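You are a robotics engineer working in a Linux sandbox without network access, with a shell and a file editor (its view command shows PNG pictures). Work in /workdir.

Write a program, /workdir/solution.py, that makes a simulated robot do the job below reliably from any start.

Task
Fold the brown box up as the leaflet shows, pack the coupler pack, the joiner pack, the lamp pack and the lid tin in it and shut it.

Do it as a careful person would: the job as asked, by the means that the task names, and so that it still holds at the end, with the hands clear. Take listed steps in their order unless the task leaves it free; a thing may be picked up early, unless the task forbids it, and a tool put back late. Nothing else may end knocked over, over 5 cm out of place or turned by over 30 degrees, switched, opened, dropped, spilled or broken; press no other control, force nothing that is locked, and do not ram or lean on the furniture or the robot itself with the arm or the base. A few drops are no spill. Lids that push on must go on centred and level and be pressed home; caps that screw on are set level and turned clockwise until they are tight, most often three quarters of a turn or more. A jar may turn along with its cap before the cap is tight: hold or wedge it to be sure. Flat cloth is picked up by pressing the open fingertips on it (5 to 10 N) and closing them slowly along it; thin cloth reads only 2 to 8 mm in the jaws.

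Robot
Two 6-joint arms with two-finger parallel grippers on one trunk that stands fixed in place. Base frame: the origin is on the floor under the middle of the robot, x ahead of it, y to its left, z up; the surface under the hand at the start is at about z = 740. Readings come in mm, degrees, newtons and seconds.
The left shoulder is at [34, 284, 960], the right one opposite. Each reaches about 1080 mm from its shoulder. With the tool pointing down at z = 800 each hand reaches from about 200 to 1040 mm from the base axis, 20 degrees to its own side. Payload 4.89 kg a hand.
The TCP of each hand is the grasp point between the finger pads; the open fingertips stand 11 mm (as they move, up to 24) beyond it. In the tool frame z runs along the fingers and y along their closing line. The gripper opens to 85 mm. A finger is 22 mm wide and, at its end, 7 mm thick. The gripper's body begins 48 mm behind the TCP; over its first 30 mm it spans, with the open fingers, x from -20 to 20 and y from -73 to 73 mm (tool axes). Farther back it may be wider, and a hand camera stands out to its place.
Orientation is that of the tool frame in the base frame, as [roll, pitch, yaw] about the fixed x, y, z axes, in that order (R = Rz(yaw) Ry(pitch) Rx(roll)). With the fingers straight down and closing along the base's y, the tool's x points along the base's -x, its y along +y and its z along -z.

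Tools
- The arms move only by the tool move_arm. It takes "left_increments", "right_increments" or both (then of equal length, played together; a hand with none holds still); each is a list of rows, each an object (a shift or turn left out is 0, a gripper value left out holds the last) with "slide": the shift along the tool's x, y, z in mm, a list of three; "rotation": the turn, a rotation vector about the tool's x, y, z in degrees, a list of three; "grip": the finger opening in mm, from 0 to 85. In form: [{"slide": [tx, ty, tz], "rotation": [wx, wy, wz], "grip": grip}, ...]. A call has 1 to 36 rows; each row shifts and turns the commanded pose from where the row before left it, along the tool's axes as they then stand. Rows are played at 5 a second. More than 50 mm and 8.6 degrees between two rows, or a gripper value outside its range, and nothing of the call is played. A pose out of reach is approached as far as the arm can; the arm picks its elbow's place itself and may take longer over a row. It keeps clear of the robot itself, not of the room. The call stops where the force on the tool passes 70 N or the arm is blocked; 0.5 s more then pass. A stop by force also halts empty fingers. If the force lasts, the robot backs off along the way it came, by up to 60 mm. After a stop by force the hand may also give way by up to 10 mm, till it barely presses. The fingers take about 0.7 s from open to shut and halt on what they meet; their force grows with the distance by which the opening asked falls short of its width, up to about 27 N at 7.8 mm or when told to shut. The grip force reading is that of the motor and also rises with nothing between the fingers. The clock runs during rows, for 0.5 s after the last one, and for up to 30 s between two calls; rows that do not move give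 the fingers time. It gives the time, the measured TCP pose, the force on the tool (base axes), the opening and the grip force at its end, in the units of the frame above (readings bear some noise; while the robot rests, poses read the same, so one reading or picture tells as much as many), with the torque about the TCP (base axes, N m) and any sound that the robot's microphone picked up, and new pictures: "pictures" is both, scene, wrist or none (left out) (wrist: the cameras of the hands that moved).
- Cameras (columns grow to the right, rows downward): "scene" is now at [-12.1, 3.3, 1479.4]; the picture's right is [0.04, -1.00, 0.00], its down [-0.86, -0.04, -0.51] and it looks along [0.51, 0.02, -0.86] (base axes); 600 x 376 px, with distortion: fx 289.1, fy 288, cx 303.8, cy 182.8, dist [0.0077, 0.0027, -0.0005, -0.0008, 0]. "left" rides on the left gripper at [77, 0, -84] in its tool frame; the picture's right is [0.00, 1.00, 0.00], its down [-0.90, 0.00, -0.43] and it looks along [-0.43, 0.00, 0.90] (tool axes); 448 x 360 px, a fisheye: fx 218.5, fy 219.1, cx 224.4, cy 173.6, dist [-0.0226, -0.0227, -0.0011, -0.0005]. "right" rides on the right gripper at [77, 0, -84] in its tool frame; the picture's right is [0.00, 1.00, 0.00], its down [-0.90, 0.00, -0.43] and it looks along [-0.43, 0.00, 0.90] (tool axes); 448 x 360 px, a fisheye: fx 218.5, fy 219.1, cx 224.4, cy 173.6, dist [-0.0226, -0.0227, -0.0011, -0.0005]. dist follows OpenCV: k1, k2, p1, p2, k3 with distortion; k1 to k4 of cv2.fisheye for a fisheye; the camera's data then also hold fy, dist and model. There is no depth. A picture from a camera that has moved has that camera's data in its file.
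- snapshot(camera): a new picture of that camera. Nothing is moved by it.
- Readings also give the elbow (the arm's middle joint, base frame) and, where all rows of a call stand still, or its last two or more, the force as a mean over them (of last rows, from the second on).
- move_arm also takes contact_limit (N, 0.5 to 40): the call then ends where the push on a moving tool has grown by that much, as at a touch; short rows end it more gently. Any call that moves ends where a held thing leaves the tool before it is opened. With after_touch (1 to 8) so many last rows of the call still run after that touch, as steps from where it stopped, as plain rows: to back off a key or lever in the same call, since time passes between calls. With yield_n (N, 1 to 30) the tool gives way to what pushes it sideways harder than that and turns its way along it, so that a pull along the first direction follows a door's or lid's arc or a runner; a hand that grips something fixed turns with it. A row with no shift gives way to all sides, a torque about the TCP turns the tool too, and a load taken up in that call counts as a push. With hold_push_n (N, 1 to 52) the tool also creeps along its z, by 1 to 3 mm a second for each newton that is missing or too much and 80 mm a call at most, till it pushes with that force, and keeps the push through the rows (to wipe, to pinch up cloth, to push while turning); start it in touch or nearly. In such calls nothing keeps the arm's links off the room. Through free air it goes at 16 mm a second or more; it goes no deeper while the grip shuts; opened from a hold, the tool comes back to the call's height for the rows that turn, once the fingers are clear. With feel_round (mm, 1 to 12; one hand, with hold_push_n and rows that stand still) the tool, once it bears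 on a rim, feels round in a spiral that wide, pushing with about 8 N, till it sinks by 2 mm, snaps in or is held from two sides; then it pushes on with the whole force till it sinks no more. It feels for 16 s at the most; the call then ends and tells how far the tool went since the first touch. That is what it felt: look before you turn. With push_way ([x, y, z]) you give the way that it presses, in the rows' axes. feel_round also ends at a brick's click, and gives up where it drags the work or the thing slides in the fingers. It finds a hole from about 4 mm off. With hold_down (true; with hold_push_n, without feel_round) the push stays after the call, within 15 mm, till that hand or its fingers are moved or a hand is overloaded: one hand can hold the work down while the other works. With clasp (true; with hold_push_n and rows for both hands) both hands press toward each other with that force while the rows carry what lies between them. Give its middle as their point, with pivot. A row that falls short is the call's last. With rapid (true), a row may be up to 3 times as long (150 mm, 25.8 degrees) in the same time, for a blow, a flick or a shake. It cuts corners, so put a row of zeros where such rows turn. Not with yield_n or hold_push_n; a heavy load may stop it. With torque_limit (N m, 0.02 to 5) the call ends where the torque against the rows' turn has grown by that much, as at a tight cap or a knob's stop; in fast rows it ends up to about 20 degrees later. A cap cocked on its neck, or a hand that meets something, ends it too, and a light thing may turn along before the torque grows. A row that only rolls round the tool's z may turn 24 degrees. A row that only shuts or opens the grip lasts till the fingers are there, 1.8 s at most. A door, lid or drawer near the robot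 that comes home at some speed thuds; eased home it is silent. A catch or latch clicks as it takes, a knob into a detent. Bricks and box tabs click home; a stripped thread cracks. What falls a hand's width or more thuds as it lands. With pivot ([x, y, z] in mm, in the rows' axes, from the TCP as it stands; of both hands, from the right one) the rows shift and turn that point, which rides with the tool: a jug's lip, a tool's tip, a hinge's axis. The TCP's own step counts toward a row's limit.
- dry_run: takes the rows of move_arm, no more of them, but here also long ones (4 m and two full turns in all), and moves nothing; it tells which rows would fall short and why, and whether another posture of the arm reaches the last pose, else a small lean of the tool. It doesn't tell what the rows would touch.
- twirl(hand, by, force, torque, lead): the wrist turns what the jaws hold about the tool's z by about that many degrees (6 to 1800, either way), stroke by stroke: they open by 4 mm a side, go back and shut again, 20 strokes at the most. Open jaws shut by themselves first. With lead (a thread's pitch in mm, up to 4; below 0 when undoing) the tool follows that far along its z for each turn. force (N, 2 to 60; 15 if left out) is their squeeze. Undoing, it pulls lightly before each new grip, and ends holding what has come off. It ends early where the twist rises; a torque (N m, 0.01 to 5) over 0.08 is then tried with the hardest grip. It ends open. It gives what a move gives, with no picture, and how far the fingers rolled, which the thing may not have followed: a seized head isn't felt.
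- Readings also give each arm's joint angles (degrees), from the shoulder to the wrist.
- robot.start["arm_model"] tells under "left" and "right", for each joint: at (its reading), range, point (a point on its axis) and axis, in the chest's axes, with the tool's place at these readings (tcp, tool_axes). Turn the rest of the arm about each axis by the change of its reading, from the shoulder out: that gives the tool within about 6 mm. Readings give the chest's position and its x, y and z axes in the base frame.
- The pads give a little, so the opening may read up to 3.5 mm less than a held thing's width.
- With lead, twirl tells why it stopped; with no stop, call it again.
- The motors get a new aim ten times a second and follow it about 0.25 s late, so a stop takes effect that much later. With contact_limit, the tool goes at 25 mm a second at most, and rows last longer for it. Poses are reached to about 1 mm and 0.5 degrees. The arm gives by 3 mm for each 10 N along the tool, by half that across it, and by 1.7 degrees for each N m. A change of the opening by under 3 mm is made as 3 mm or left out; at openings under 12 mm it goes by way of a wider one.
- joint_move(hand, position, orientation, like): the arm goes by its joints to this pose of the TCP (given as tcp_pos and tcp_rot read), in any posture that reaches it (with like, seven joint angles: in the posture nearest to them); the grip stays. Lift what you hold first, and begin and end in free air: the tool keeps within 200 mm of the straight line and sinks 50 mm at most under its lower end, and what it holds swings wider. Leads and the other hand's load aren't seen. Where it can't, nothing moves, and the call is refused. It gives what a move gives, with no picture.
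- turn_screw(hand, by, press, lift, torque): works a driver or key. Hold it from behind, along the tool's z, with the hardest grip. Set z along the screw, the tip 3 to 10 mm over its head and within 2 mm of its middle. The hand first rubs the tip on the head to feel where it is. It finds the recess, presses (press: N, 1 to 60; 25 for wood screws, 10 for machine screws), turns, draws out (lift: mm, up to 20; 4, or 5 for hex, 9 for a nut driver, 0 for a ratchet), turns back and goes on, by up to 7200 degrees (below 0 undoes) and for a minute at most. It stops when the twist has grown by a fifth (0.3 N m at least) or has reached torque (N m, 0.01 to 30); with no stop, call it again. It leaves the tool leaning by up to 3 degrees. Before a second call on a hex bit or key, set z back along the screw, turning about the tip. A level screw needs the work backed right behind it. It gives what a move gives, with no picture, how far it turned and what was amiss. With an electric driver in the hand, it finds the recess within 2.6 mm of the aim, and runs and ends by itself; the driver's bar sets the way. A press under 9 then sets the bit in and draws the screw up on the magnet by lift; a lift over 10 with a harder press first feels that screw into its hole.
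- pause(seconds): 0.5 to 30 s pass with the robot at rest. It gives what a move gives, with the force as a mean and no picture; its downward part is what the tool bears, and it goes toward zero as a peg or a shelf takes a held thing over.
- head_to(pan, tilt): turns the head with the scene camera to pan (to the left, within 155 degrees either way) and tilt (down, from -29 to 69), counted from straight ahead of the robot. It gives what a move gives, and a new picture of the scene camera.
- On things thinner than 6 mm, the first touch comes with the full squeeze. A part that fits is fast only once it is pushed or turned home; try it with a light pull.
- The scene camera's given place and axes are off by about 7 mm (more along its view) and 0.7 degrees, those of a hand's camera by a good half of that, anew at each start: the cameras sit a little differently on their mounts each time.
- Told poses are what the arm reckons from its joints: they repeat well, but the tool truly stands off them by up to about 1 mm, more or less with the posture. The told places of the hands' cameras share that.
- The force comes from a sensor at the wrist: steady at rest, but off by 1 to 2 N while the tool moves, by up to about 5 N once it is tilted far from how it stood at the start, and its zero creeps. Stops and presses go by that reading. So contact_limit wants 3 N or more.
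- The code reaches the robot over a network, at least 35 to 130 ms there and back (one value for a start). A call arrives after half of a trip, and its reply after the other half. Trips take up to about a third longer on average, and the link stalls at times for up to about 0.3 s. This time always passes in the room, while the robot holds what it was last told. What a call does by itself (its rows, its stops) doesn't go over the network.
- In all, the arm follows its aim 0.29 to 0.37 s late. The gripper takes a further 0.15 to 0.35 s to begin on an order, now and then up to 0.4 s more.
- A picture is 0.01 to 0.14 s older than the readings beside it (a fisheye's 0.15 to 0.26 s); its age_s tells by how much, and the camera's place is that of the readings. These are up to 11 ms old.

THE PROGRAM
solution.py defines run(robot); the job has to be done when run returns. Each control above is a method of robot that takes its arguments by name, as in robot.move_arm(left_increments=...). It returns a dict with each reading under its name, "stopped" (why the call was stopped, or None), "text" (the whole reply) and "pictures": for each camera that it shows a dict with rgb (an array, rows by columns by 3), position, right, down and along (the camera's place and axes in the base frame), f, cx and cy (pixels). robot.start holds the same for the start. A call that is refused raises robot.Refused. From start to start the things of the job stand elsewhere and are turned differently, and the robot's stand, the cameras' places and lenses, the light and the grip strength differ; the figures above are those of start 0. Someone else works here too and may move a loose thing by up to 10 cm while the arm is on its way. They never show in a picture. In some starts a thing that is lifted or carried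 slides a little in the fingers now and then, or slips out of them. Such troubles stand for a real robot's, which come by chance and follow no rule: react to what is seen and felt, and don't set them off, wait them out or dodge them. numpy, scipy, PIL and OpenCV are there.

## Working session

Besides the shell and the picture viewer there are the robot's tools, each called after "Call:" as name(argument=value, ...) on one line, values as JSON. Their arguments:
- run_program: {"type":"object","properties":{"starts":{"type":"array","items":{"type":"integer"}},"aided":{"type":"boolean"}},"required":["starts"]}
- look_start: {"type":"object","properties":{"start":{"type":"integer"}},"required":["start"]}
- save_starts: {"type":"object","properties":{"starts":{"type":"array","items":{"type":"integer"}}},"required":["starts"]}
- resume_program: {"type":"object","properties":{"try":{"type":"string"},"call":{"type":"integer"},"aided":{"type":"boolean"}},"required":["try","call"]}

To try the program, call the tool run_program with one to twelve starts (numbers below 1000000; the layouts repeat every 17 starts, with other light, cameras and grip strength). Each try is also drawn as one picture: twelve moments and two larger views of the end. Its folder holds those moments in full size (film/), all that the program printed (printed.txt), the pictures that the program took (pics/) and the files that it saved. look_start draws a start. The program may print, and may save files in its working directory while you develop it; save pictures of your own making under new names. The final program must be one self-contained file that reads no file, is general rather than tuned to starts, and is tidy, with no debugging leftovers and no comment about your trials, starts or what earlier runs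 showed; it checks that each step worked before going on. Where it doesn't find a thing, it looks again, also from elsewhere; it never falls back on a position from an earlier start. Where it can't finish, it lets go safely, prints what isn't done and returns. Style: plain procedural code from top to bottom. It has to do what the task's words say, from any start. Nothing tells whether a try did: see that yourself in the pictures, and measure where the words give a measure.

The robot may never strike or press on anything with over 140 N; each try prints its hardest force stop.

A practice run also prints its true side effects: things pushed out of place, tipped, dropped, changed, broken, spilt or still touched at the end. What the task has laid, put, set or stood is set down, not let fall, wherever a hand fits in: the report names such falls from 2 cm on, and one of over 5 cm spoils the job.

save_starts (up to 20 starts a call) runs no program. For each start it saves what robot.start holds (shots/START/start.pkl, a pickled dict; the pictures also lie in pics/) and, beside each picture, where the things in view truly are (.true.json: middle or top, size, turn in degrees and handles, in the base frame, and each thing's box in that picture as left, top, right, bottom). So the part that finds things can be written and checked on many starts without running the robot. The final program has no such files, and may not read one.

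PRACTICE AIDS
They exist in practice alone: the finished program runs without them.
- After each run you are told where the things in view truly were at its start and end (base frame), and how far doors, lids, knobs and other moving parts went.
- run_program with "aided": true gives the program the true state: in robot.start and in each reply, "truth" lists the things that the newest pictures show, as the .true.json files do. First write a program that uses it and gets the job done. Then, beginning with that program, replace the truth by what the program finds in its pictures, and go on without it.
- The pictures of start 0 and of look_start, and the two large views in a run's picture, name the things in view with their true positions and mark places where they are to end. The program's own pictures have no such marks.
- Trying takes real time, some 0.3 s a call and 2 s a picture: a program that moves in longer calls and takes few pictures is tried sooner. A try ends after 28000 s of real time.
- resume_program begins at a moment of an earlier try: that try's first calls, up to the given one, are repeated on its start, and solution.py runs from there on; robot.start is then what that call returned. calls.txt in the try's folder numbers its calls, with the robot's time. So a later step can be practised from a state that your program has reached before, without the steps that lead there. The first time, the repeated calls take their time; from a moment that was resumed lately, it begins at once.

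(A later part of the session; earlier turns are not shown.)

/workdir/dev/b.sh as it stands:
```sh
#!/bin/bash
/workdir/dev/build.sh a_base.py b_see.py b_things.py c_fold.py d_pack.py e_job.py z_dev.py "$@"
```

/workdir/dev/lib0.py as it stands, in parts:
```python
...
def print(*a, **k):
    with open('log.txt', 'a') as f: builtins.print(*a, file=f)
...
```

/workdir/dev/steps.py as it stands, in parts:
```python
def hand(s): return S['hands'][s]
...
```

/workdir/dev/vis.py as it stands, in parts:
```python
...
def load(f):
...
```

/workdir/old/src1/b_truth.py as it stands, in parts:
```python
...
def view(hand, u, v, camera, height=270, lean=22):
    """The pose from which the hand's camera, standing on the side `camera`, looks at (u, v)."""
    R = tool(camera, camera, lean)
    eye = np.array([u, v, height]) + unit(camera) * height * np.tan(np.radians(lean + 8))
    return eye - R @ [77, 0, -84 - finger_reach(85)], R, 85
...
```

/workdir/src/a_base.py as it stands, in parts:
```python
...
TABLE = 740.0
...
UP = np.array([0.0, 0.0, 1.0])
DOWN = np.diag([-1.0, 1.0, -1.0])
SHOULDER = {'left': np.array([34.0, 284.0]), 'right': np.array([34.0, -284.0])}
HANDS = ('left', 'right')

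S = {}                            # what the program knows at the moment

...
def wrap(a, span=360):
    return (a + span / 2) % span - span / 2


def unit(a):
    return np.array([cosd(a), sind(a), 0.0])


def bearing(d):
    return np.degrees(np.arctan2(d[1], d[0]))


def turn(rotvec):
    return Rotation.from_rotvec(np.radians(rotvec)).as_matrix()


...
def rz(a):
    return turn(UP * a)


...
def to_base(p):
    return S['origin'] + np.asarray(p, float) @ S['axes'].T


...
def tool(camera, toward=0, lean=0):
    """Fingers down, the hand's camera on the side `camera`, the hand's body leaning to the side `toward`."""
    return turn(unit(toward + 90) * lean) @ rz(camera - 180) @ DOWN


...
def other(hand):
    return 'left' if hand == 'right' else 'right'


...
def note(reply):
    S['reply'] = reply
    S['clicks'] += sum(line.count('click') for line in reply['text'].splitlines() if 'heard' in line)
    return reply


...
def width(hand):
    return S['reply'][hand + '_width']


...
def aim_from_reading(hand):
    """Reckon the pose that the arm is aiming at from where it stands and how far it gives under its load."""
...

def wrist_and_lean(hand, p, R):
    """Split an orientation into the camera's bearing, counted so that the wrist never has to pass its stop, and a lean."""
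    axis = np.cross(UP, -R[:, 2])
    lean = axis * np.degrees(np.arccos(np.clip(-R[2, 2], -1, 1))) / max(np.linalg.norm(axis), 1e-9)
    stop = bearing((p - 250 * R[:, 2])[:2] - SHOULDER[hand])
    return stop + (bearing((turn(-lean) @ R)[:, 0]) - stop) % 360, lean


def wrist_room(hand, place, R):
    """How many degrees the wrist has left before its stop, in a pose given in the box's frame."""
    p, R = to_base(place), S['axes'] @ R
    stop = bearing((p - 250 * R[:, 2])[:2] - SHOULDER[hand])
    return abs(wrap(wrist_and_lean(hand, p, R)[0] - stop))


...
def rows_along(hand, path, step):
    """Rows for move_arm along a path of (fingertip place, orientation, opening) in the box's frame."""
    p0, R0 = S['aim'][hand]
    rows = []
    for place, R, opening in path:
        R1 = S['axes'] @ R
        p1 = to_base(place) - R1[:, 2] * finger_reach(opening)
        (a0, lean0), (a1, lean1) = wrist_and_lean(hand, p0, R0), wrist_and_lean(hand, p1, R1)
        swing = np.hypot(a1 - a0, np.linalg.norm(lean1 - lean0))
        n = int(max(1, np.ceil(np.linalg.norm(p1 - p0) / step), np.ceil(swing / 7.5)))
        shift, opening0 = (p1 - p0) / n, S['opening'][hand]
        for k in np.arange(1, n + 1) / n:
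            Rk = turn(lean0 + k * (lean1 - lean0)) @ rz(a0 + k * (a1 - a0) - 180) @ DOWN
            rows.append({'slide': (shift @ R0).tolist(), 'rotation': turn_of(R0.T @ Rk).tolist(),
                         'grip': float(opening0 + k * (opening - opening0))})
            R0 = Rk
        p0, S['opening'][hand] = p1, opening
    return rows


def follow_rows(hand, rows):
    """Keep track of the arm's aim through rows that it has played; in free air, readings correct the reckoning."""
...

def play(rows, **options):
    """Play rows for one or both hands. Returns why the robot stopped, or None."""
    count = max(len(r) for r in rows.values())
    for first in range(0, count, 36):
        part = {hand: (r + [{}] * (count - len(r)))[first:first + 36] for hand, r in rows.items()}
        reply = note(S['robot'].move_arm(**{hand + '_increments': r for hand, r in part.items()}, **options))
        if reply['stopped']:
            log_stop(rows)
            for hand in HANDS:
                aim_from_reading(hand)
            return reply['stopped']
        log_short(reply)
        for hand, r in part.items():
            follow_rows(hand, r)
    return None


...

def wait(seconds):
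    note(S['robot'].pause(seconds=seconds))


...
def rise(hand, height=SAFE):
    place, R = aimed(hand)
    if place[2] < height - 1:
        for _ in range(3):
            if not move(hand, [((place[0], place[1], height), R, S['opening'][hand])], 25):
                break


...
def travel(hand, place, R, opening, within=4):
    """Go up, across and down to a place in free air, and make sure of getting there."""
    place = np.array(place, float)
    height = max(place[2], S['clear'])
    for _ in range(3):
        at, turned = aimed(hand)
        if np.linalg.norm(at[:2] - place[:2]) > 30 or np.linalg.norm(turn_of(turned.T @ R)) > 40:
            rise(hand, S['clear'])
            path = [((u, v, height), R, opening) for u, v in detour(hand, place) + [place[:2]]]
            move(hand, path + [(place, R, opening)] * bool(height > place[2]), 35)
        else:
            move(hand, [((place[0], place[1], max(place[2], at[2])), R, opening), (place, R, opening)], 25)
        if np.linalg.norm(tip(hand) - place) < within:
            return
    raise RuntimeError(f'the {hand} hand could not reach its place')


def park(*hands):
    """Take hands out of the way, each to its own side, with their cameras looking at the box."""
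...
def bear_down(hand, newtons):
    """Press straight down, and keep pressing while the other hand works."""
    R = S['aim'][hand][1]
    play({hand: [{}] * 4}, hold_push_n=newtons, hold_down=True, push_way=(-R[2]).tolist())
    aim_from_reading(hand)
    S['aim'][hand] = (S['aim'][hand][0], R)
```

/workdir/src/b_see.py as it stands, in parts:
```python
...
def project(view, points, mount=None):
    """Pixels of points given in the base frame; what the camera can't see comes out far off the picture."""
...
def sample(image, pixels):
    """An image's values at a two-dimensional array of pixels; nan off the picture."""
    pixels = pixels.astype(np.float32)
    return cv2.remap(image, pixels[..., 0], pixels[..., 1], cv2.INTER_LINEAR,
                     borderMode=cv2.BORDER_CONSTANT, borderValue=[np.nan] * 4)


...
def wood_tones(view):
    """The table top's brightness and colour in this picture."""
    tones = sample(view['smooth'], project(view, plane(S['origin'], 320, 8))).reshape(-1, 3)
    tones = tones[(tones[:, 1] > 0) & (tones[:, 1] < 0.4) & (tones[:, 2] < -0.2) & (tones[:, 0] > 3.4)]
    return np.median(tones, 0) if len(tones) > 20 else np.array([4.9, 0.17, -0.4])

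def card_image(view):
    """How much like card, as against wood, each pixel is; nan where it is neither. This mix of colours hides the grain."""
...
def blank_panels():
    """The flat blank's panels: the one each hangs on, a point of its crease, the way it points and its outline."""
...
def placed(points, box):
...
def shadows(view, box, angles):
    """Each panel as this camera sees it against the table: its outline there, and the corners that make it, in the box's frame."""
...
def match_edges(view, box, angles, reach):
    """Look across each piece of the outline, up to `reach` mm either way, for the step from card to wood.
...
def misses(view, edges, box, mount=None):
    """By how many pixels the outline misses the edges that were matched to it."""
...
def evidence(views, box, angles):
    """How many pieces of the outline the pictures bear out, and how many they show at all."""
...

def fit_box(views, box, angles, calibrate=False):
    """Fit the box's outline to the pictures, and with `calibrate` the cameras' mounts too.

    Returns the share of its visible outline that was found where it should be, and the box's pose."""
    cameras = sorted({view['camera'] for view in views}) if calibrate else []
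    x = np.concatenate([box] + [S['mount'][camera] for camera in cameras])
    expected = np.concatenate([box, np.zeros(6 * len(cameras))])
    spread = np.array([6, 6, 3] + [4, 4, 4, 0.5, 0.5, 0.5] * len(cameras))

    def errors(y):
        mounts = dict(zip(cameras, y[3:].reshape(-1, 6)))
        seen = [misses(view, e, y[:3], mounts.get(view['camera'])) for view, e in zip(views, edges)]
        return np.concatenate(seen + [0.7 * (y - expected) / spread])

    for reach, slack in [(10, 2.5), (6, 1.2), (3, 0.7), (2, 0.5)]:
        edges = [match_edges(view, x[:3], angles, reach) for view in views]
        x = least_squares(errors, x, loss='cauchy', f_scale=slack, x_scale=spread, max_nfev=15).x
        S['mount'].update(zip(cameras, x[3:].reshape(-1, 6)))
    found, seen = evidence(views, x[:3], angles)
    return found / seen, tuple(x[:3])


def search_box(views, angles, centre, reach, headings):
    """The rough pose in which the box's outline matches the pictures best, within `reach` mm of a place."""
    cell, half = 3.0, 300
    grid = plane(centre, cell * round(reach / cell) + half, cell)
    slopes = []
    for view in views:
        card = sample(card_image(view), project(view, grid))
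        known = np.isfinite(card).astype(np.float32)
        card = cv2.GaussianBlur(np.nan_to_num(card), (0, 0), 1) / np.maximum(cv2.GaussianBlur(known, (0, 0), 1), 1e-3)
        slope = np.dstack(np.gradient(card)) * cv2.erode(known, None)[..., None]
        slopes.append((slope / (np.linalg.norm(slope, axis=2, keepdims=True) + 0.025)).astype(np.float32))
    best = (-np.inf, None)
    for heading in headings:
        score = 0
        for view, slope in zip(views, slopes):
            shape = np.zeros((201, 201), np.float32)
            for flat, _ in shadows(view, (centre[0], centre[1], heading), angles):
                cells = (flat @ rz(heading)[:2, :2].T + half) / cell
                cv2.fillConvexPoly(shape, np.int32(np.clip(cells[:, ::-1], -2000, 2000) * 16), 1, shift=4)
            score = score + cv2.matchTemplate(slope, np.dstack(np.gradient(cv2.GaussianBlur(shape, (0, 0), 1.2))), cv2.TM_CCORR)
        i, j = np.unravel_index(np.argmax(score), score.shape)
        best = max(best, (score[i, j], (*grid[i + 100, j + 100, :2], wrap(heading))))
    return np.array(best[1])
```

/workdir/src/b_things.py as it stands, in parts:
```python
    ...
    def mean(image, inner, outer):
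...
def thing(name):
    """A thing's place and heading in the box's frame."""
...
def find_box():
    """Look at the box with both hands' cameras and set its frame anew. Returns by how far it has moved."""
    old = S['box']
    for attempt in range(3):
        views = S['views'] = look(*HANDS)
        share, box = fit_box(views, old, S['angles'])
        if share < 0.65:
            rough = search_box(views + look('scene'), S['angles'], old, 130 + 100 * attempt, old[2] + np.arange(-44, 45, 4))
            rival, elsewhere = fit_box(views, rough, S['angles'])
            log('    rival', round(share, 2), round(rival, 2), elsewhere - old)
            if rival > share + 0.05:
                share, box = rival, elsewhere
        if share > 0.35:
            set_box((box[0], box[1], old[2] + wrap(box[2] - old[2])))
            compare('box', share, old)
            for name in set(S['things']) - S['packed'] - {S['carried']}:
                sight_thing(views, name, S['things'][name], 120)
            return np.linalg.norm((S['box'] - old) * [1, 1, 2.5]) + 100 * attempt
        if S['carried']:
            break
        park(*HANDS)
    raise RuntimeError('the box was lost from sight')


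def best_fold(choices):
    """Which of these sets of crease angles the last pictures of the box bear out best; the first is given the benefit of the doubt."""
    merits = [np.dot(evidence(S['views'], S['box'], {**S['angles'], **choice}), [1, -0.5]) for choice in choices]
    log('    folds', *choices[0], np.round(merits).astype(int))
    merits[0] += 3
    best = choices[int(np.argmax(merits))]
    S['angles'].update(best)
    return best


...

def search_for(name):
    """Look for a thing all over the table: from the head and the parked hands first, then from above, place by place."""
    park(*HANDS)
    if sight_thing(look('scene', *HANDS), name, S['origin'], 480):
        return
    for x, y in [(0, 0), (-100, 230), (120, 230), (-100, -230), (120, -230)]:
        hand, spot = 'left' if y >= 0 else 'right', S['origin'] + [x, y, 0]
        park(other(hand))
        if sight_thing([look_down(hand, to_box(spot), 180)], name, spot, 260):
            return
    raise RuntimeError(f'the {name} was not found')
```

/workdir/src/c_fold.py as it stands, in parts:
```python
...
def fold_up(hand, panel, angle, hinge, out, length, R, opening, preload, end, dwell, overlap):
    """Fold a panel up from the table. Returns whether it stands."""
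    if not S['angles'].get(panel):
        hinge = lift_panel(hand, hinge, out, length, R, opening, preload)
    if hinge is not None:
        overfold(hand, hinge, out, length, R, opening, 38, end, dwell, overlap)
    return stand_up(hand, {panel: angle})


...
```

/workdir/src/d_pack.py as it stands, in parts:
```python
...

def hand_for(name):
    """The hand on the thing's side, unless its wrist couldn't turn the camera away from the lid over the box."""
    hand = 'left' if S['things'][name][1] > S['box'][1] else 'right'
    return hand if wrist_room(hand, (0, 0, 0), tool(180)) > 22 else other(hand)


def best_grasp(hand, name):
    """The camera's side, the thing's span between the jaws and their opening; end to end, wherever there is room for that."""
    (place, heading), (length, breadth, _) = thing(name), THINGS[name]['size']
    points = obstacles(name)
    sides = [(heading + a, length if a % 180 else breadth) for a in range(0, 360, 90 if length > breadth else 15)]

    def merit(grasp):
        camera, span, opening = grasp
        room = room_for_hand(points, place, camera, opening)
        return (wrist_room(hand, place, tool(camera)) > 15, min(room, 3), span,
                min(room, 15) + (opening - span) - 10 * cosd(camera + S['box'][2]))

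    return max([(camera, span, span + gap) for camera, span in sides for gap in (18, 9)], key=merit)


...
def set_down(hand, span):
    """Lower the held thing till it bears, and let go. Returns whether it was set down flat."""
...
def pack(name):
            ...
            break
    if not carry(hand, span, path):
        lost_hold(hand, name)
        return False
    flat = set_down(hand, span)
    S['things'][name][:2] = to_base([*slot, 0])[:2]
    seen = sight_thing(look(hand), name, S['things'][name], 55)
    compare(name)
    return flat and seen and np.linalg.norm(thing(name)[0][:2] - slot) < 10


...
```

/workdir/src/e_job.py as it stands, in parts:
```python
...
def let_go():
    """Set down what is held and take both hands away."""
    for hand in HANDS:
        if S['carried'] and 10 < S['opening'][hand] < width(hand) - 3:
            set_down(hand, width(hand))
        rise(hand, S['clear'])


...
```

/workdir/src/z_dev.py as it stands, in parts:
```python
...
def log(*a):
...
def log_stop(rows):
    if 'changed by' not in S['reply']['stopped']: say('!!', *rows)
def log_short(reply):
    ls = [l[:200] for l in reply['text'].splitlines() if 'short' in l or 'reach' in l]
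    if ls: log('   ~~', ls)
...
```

```bash
cd /workdir && cat > dev/fit2.py <<'E'
exec(open('/workdir/dev/vis.py').read())
from multiprocessing import Pool
def fit(views, box, angles, stages):
    x = np.array(box); expected = x.copy(); spread = np.array([6, 6, 3.])
    def errors(y):
        return np.concatenate([misses(view, e, y) for view, e in zip(views, edges)] + [0.7 * (y - expected) / spread])
    for reach, slack in stages:
        edges = [match_edges(view, x, angles, reach) for view in views]
        x = least_squares(errors, x, loss='cauchy', f_scale=slack, x_scale=spread, max_nfev=15).x
    found, seen = evidence(views, x, angles)
    return found / seen, x
def one(f):
    d = load(f)
    if len(d['views']) != 2 or d['true'] is None: return
    A = d['angles']; t = d['true']
    err = lambda x: np.append((x[:2] - t[:2]) @ rz(t[2])[:2, :2], x[2] - t[2])
    a = fit(d['views'], d['box'], A, [(10, 2.5), (6, 1.2), (3, 0.7), (2, 0.5)])
    b = fit(d['views'], d['box'], A, [(4, 0.9), (3, 0.7), (2, 0.5)])
    c = fit(d['views'], t, A, [(3, 0.7), (2, 0.5)])
    bad = lambda r: np.abs(err(r[1]) * [1, 1, 2]).max() > 2.6
    if bad(a) or bad(b): return f'{f[-16:]} start {err(d["box"])} wide {a[0]:.2f} {err(a[1])} tight {b[0]:.2f} {err(b[1])} true {c[0]:.2f} {err(c[1])}'
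    return ''
with Pool(8) as p: r = p.map(one, sorted(glob.glob('/workdir/runs/052*/d*.pkl')))
print(sum(x == '' for x in r), 'good'); print('\n'.join(x for x in r if x))
E
nproc; time python3 dev/fit2.py
```

```text
2
210 good
start17/d043.pkl start [0.3 0.4 0.4] wide 0.74 [ 8.7 -0.5  0.2] tight 0.89 [-0.3 -0.6  0. ] true 0.89 [-0.3 -0.6  0. ]
start17/d044.pkl start [ 8.7 -0.5  0.2] wide 0.76 [ 8.8 -0.2  0.2] tight 0.76 [ 8.8 -0.2  0.2] true 0.88 [ 0.1 -0.3  0.2]
start17/d047.pkl start [ 8.8 -0.2  0.2] wide 0.88 [-0.2  0.6  0.1] tight 0.53 [9.4 0.8 0.4] true 0.88 [-0.2  0.5  0.1]
start24/d016.pkl start [ 24.3 -37.6   1.1] wide 0.05 [ 27.5 -29.9   1.9] tight 0.07 [ 30.6 -37.3   2.2] true 0.74 [-0.7  0.9 -0.5]
start24/d032.pkl start [-2.4  0.9 -0.8] wide 0.71 [-4.1  0.8 -0.3] tight 0.71 [-4.1  0.8 -0.3] true 0.71 [-4.   0.8 -0.3]
start24/d033.pkl start [-4.1  0.8 -0.3] wide 0.52 [-4.8 -3.2 -0.6] tight 0.50 [-4.7  0.  -0.6] true 0.20 [-0.3 -1.2  0.6]
start24/d035.pkl start [ 1.2 -2.3  0.4] wide 0.66 [ 7.7  0.5 -0.1] tight 0.87 [-0.3  0.4  0.1] true 0.87 [-0.3  0.4  0.1]
start24/d036.pkl start [ 7.7  0.5 -0.1] wide 0.80 [0.2 0.2 0.2] tight 0.53 [ 8.7  0.3 -0.4] true 0.80 [0.2 0.2 0.2]
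start24/d039.pkl start [ 0.3  1.8 -0.1] wide 0.62 [ 9.4  0.7 -0.2] tight 0.66 [-0.6  0.9 -0.4] true 0.66 [-0.6  0.9 -0.4]
start24/d041.pkl start [ 9.4  0.7 -0.2] wide 0.58 [ 8.6  1.  -0.1] tight 0.58 [ 8.6  1.  -0.1] true 0.75 [ 0.2  0.9 -0.1]
start24/d055.pkl start [-0.3  2.  -0.1] wide 0.66 [7.2 0.7 0.1] tight 0.73 [0.2 0.7 0.3] true 0.73 [0.2 0.7 0.3]
start24/d056.pkl start [7.2 0.7 0.1] wide 0.67 [7.2 0.6 0.1] tight 0.67 [7.2 0.6 0.1] true 0.82 [0.1 0.7 0.1]
start24/d057.pkl start [7.2 0.6 0.1] wide 0.82 [ 0.8  0.8 -0.1] tight 0.57 [8.6 0.6 0.1] true 0.81 [ 0.8  0.7 -0.1]
start24/d059.pkl start [-0.9  1.9 -0. ] wide 0.65 [8.5 0.8 0.1] tight 0.71 [-0.3  0.8  0.4] true 0.70 [0.  0.8 0.6]
start24/d061.pkl start [8.5 0.8 0.1] wide 0.68 [6.8 0.7 0.3] tight 0.69 [6.8 0.8 0.3] true 0.79 [0.  0.8 0.3]
start24/d062.pkl start [6.8 0.7 0.3] wide 0.80 [0.9 0.1 0.1] tight 0.58 [8.5 0.1 0.4] true 0.80 [0.9 0.1 0.1]
start24/d064.pkl start [-0.7  2.2 -0.3] wide 0.66 [ 8.1  0.8 -0.1] tight 0.73 [-0.9  0.9  0.3] true 0.72 [-0.9  0.8  0.3]
start24/d065.pkl start [ 8.1  0.8 -0.1] wide 0.73 [6.8 1.  0.5] tight 0.73 [6.8 1.  0.5] true 0.79 [-0.6  1.   0.5]
start29/d023.pkl start [-3.1  0.4  0.3] wide 0.55 [-6.6  0.5  0.2] tight 0.55 [-6.6  0.4  0.2] true 0.54 [-6.5  0.5  0.2]
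start29/d025.pkl start [-6.6  0.5  0.2] wide 0.59 [-9.5  1.5 -0.5] tight 0.59 [-9.5  1.6 -0.4] true 0.52 [-0.2  0.9 -0.3]
start29/d027.pkl start [-9.5  1.5 -0.5] wide 0.39 [-9.9  1.4 -0.6] tight 0.39 [-9.7  1.6 -0.6] true 0.57 [-1.1  1.  -0.3]
start29/d029.pkl start [-10.4   2.3  -0.6] wide 0.63 [-2.  -3.2  0.9] tight 0.59 [-5.7 -3.3  1. ] true 0.64 [ 0.  -2.9  0.7]
start29/d031.pkl start [-2.  -3.2  0.9] wide 0.52 [-0.6 -1.7  0.3] tight 0.52 [-1.9 -3.8  1. ] true 0.52 [-0.4 -1.   0.2]
start29/d033.pkl start [-1.1 -0.8  0.3] wide 0.53 [-4.4 -0.5  0.3] tight 0.52 [-4.4 -0.4  0.4] true 0.24 [ 2.3  1.5 -1.3]
start29/d037.pkl start [-0.3 -0.9 -0.1] wide 0.56 [-0.8 -2.7  0.1] tight 0.56 [-0.8 -2.7  0.1] true 0.57 [-0.8 -2.6  0.1]
real	0m49.527s
user	1m36.373s
sys	0m0.996s
```

```bash
cd /workdir && mkdir -p old/src2 && cp src/*.py old/src2/ && python3 - <<'E'
import re
def sub(f, a, b, n=1):
    s = open('src/' + f).read(); assert s.count(a) >= 1, (f, a); open('src/' + f, 'w').write(s.replace(a, b) if n == 0 else s.replace(a, b, n))
A = 'a_base.py'
sub(A, "SHOULDER = {'left': np.array([34.0, 284.0]), 'right': np.array([34.0, -284.0])}\nHANDS = ('left', 'right')\n",
 "HANDS = ('left', 'right')\nARM_AXIS = {'left': np.array([60.0, 420.0]), 'right': np.array([60.0, -420.0])}\n")
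sub(A, '''def wrist_and_lean(hand, p, R):''', '''def wrist(hand, p, R):
    """Where the wrist is, seen from above, with the TCP in this pose; and the bearing of the arm that leads to it."""
    at = (p - 242 * R[:, 2])[:2]
    out = at - ARM_AXIS[hand]
    offset = np.degrees(np.arcsin(134 / max(np.linalg.norm(out), 150)))
    return at, bearing(out) + (offset if hand == 'left' else -offset)


def wrist_links(hand, p, R):
    at, arm = wrist(hand, p, R)
    return np.linspace(at, at - 100 * unit(arm)[:2], 6)


def within_reach(hand, p, R):
    """The orientation, leaned about the fingertips at p as far as it takes to suit the arm's reach, the trunk and the other arm."""
    top = p - 266 * R[:, 2]
    out, height = top[:2] - ARM_AXIS[hand], top[2] - TABLE
    near, far = np.interp(height, [250, 380], [292, 225]), np.interp(height, [270, 380, 500], [905, 892, 858])
    shift = out * (np.clip(np.linalg.norm(out), near, far) / np.linalg.norm(out) - 1)
    if p[2] < TABLE + 100:
        shift[0] = max(shift[0], 1.9 * (215 - (p - 140 * R[:, 2])[0]))
    gaps = wrist_links(hand, p - 24 * R[:, 2], R)[:, None] - wrist_links(other(hand), *S['aim'][other(hand)])
    gap = min(gaps.reshape(-1, 2), key=np.linalg.norm)
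    shift = shift + gap * max(0, 112 / max(np.linalg.norm(gap), 60) - 1)
    log_lean(hand, shift, gap)
    return turn(0.225 * np.cross(UP, [*shift, 0])) @ R


def wrist_and_lean(hand, p, R):''')
sub(A, "    stop = bearing((p - 250 * R[:, 2])[:2] - SHOULDER[hand])\n    return stop +", "    stop = wrist(hand, p, R)[1]\n    return stop +")
sub(A, "    stop = bearing((p - 250 * R[:, 2])[:2] - SHOULDER[hand])\n    return abs(wrap(wrist_and_lean(hand, p, R)[0] - stop))",
       "    return abs(wrap(wrist_and_lean(hand, p, R)[0] - wrist(hand, p, R)[1]))")
sub(A, "        R1 = S['axes'] @ R\n", "        R1 = within_reach(hand, to_base(place), S['axes'] @ R)\n")
s = open('src/' + A).read()
a, b = s.index('def play('), s.index('def wait(')
s = s[:a] + '''def play(hand, rows, **options):
    """Play rows for one hand. Returns why it stopped before their end, or None."""
    for first in range(0, len(rows), 36):
        reply = note(S['robot'].move_arm(**{hand + '_increments': rows[first:first + 36]}, **options))
        if reply['stopped']:
            log_stop([hand])
            for each in HANDS:
                aim_from_reading(each)
            return reply['stopped']
        if 'out of reach' in reply['text']:
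            log_short(reply)
            aim_from_reading(hand)
            return 'out of reach'
        follow_rows(hand, rows[first:first + 36])
    return None


def move(hand, path, step=10, **options):
    """Follow a path that has to be within reach. Returns why the hand stopped before its end, or None."""
    stopped = play(hand, rows_along(hand, path, step), **options)
    if stopped == 'out of reach':
        raise RuntimeError(f'the {hand} arm could not follow its path')
    return stopped


def grip(hand, opening):
    S['opening'][hand] = opening
    play(hand, [{'grip': opening}, {}])


''' + s[b:]
s = s.replace("if not move(hand, [((place[0], place[1], height), R, S['opening'][hand])], 25):", "if not play(hand, rows_along(hand, [((place[0], place[1], height), R, S['opening'][hand])], 25)):")
s = s.replace("move(hand, path + [(place, R, opening)] * bool(height > place[2]), 35)", "play(hand, rows_along(hand, path + [(place, R, opening)] * bool(height > place[2]), 35))")
s = s.replace("move(hand, [((place[0], place[1], max(place[2], at[2])), R, opening), (place, R, opening)], 25)", "play(hand, rows_along(hand, [((*place[:2], max(place[2], at[2])), R, opening), (place, R, opening)], 25))")
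s = s.replace("play({hand: [{}] * 4}, hold_push_n", "play(hand, [{}] * 4, hold_push_n")
open('src/' + A, 'w').write(s)

B = 'b_see.py'
sub(B, "def fit_box(views, box, angles, calibrate=False):\n    \"\"\"Fit the box's outline to the pictures, and with `calibrate` the cameras' mounts too.",
 '''def contrast(view, box, angles, panel):
    """How well steps in brightness bear out the edges of one panel, be it seen against card or against wood."""
    light = view['tones'][..., 0]
    light = np.where(np.isfinite(card_image(view)) | (light > wood_tones(view)[1]), light, np.nan).astype(np.float32)
    corners, merit = shadows(view, box, angles)[list(blank_panels()).index(panel)][1], 0.0
    for p, q in zip(corners, np.roll(corners, -1, 0)):
        pixels = project(view, placed(np.linspace(p, q, 11)[1:-1], box))
        along = pixels[-1] - pixels[0]
        if np.linalg.norm(q - p) > 15 and np.linalg.norm(along) > 8:
            profiles = sample(light, pixels[:, None] + np.arange(-4, 5)[:, None] * along[::-1] * [1, -1] / np.linalg.norm(along))
            profiles = profiles[np.isfinite(profiles).all(1)]
            if len(profiles) > 3:
                step = np.abs((profiles[:, 3:] - profiles[:, :-3]).mean(0)).max()
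                merit += np.linalg.norm(q - p) * len(profiles) / 100 * (min(step / 0.25, 1) - 0.5)
    return merit


def fit_box(views, box, angles, reach=10, calibrate=False):
    """Fit the box's outline to edges up to `reach` mm off it, and with `calibrate` the cameras' mounts too.''')
sub(B, "(light > wood_tones(view)[1])", "(light > wood_tones(view)[0])")
sub(B, "    for reach, slack in [(10, 2.5), (6, 1.2), (3, 0.7), (2, 0.5)]:\n        edges = [match_edges(view, x[:3], angles, reach) for view in views]\n        x = least_squares(errors, x, loss='cauchy', f_scale=slack,",
       "    for span in [span for span in (10, 6, 3, 2) if span <= reach]:\n        edges = [match_edges(view, x[:3], angles, span) for view in views]\n        x = least_squares(errors, x, loss='cauchy', f_scale=0.23 * span,")
sub(B, "def search_box(", '''def settle_box(views, box, angles):
    """The best of several fits from near this pose: the thick front wall's two edges are easily taken for each other."""
    fits = [fit_box(views, box, angles, reach) for reach in (3, 10)]
    best = np.array(max(fits)[1])
    return max(fits + [fit_box(views, best + shift * unit(best[2]), angles, 3) for shift in (-8, 8)])


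def search_box(''')
T = 'b_things.py'
sub(T, "share, box = fit_box(views, old, S['angles'])", "share, box = settle_box(views, old, S['angles'])")
sub(T, "rival, elsewhere = fit_box(views, rough, S['angles'])", "rival, elsewhere = settle_box(views, rough, S['angles'])")
sub(T, "if share < 0.65:", "if share < 0.6:")
s = open('src/' + T).read()
a, b = s.index('def best_fold('), s.index('def search_for(')
s = s[:a] + '''def best_fold(choices, panel=None):
    """Which of these sets of crease angles the last pictures bear out best, going by the box's outline and by one panel's edges."""
    merits = []
    for choice in choices:
        angles = {**S['angles'], **choice}
        found, seen = evidence(S['views'], S['box'], angles)
        merits.append(found - seen / 2 + sum(contrast(view, S['box'], angles, panel) for view in S['views'] if panel))
    log('    folds', *choices[0], np.round(merits).astype(int))
    merits[0] += 3
    best = choices[int(np.argmax(merits))]
    S['angles'].update(best)
    return best


def stand_up(hand, angles):
    """Draw the hands back, the working one first, and check that these panels stand at about these angles."""
    S['angles'].update(angles)
    park(hand, other(hand))
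    find_box()
    return all([best_fold([{panel: a} for a in (angle, 55, 38, 19, 0)], panel)[panel] == angle for panel, angle in angles.items()])


''' + s[b:]
open('src/' + T, 'w').write(s)
sub('c_fold.py', "if not S['angles'].get(panel):", "if S['angles'].get(panel, 0) < 25:")
P = 'd_pack.py'
s = open('src/' + P).read()
a, b = s.index('def hand_for('), s.index('def best_grasp(')
s = s[:a] + '''def hand_for(name):
    """The hand on the thing's side, unless that can't reach it, or can't turn its camera away from the lid over the box."""
    at = S['things'][name][:2]
    near = 'left' if at[1] > S['box'][1] else 'right'
    return max(near, other(near), key=lambda hand: (wrist_room(hand, (0, 0, 0), tool(180)) > 22,
                                                    -max(np.linalg.norm(at - ARM_AXIS[hand]), 900)))


''' + s[b:]
s = s.replace("np.linalg.norm(thing(name)[0][:2] - slot) < 10", "np.linalg.norm(thing(name)[0][:2] - slot) < 14")
open('src/' + P, 'w').write(s)
sub('e_job.py', '''        if S['carried'] and 10 < S['opening'][hand] < width(hand) - 3:
            set_down(hand, width(hand))
''', '''        if S['opening'][hand] < width(hand) - 3:
            if S['carried']:
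                set_down(hand, width(hand))
            else:
                grip(hand, min(width(hand) + 18, 85))
''')
sub('z_dev.py', "def log_short(", "def log_lean(hand, shift, gap):\n    n = np.linalg.norm(shift)\n    if n > 1 and n > S.get('leaned', 0) + 4: log('    lean', hand, shift, f'gap {np.linalg.norm(gap):.0f}')\n    S['leaned'] = max(n, S.get('leaned', 0)) if n > 1 else 0\ndef log_short(")
E
grep -n "SHOULDER\|play(" src/[a-e]*.py; dev/b.sh
```

```text
src/a_base.py:203:def play(hand, rows, **options):
src/a_base.py:222:    stopped = play(hand, rows_along(hand, path, step), **options)
src/a_base.py:230:    play(hand, [{'grip': opening}, {}])
src/a_base.py:247:            if not play(hand, rows_along(hand, [((place[0], place[1], height), R, S['opening'][hand])], 25)):
src/a_base.py:271:            play(hand, rows_along(hand, path + [(place, R, opening)] * bool(height > place[2]), 35))
src/a_base.py:273:            play(hand, rows_along(hand, [((*place[:2], max(place[2], at[2])), R, opening), (place, R, opening)], 25))
src/a_base.py:292:    play(hand, [{}] * 4, hold_push_n=newtons, hold_down=True, push_way=(-R[2]).tolist())
```

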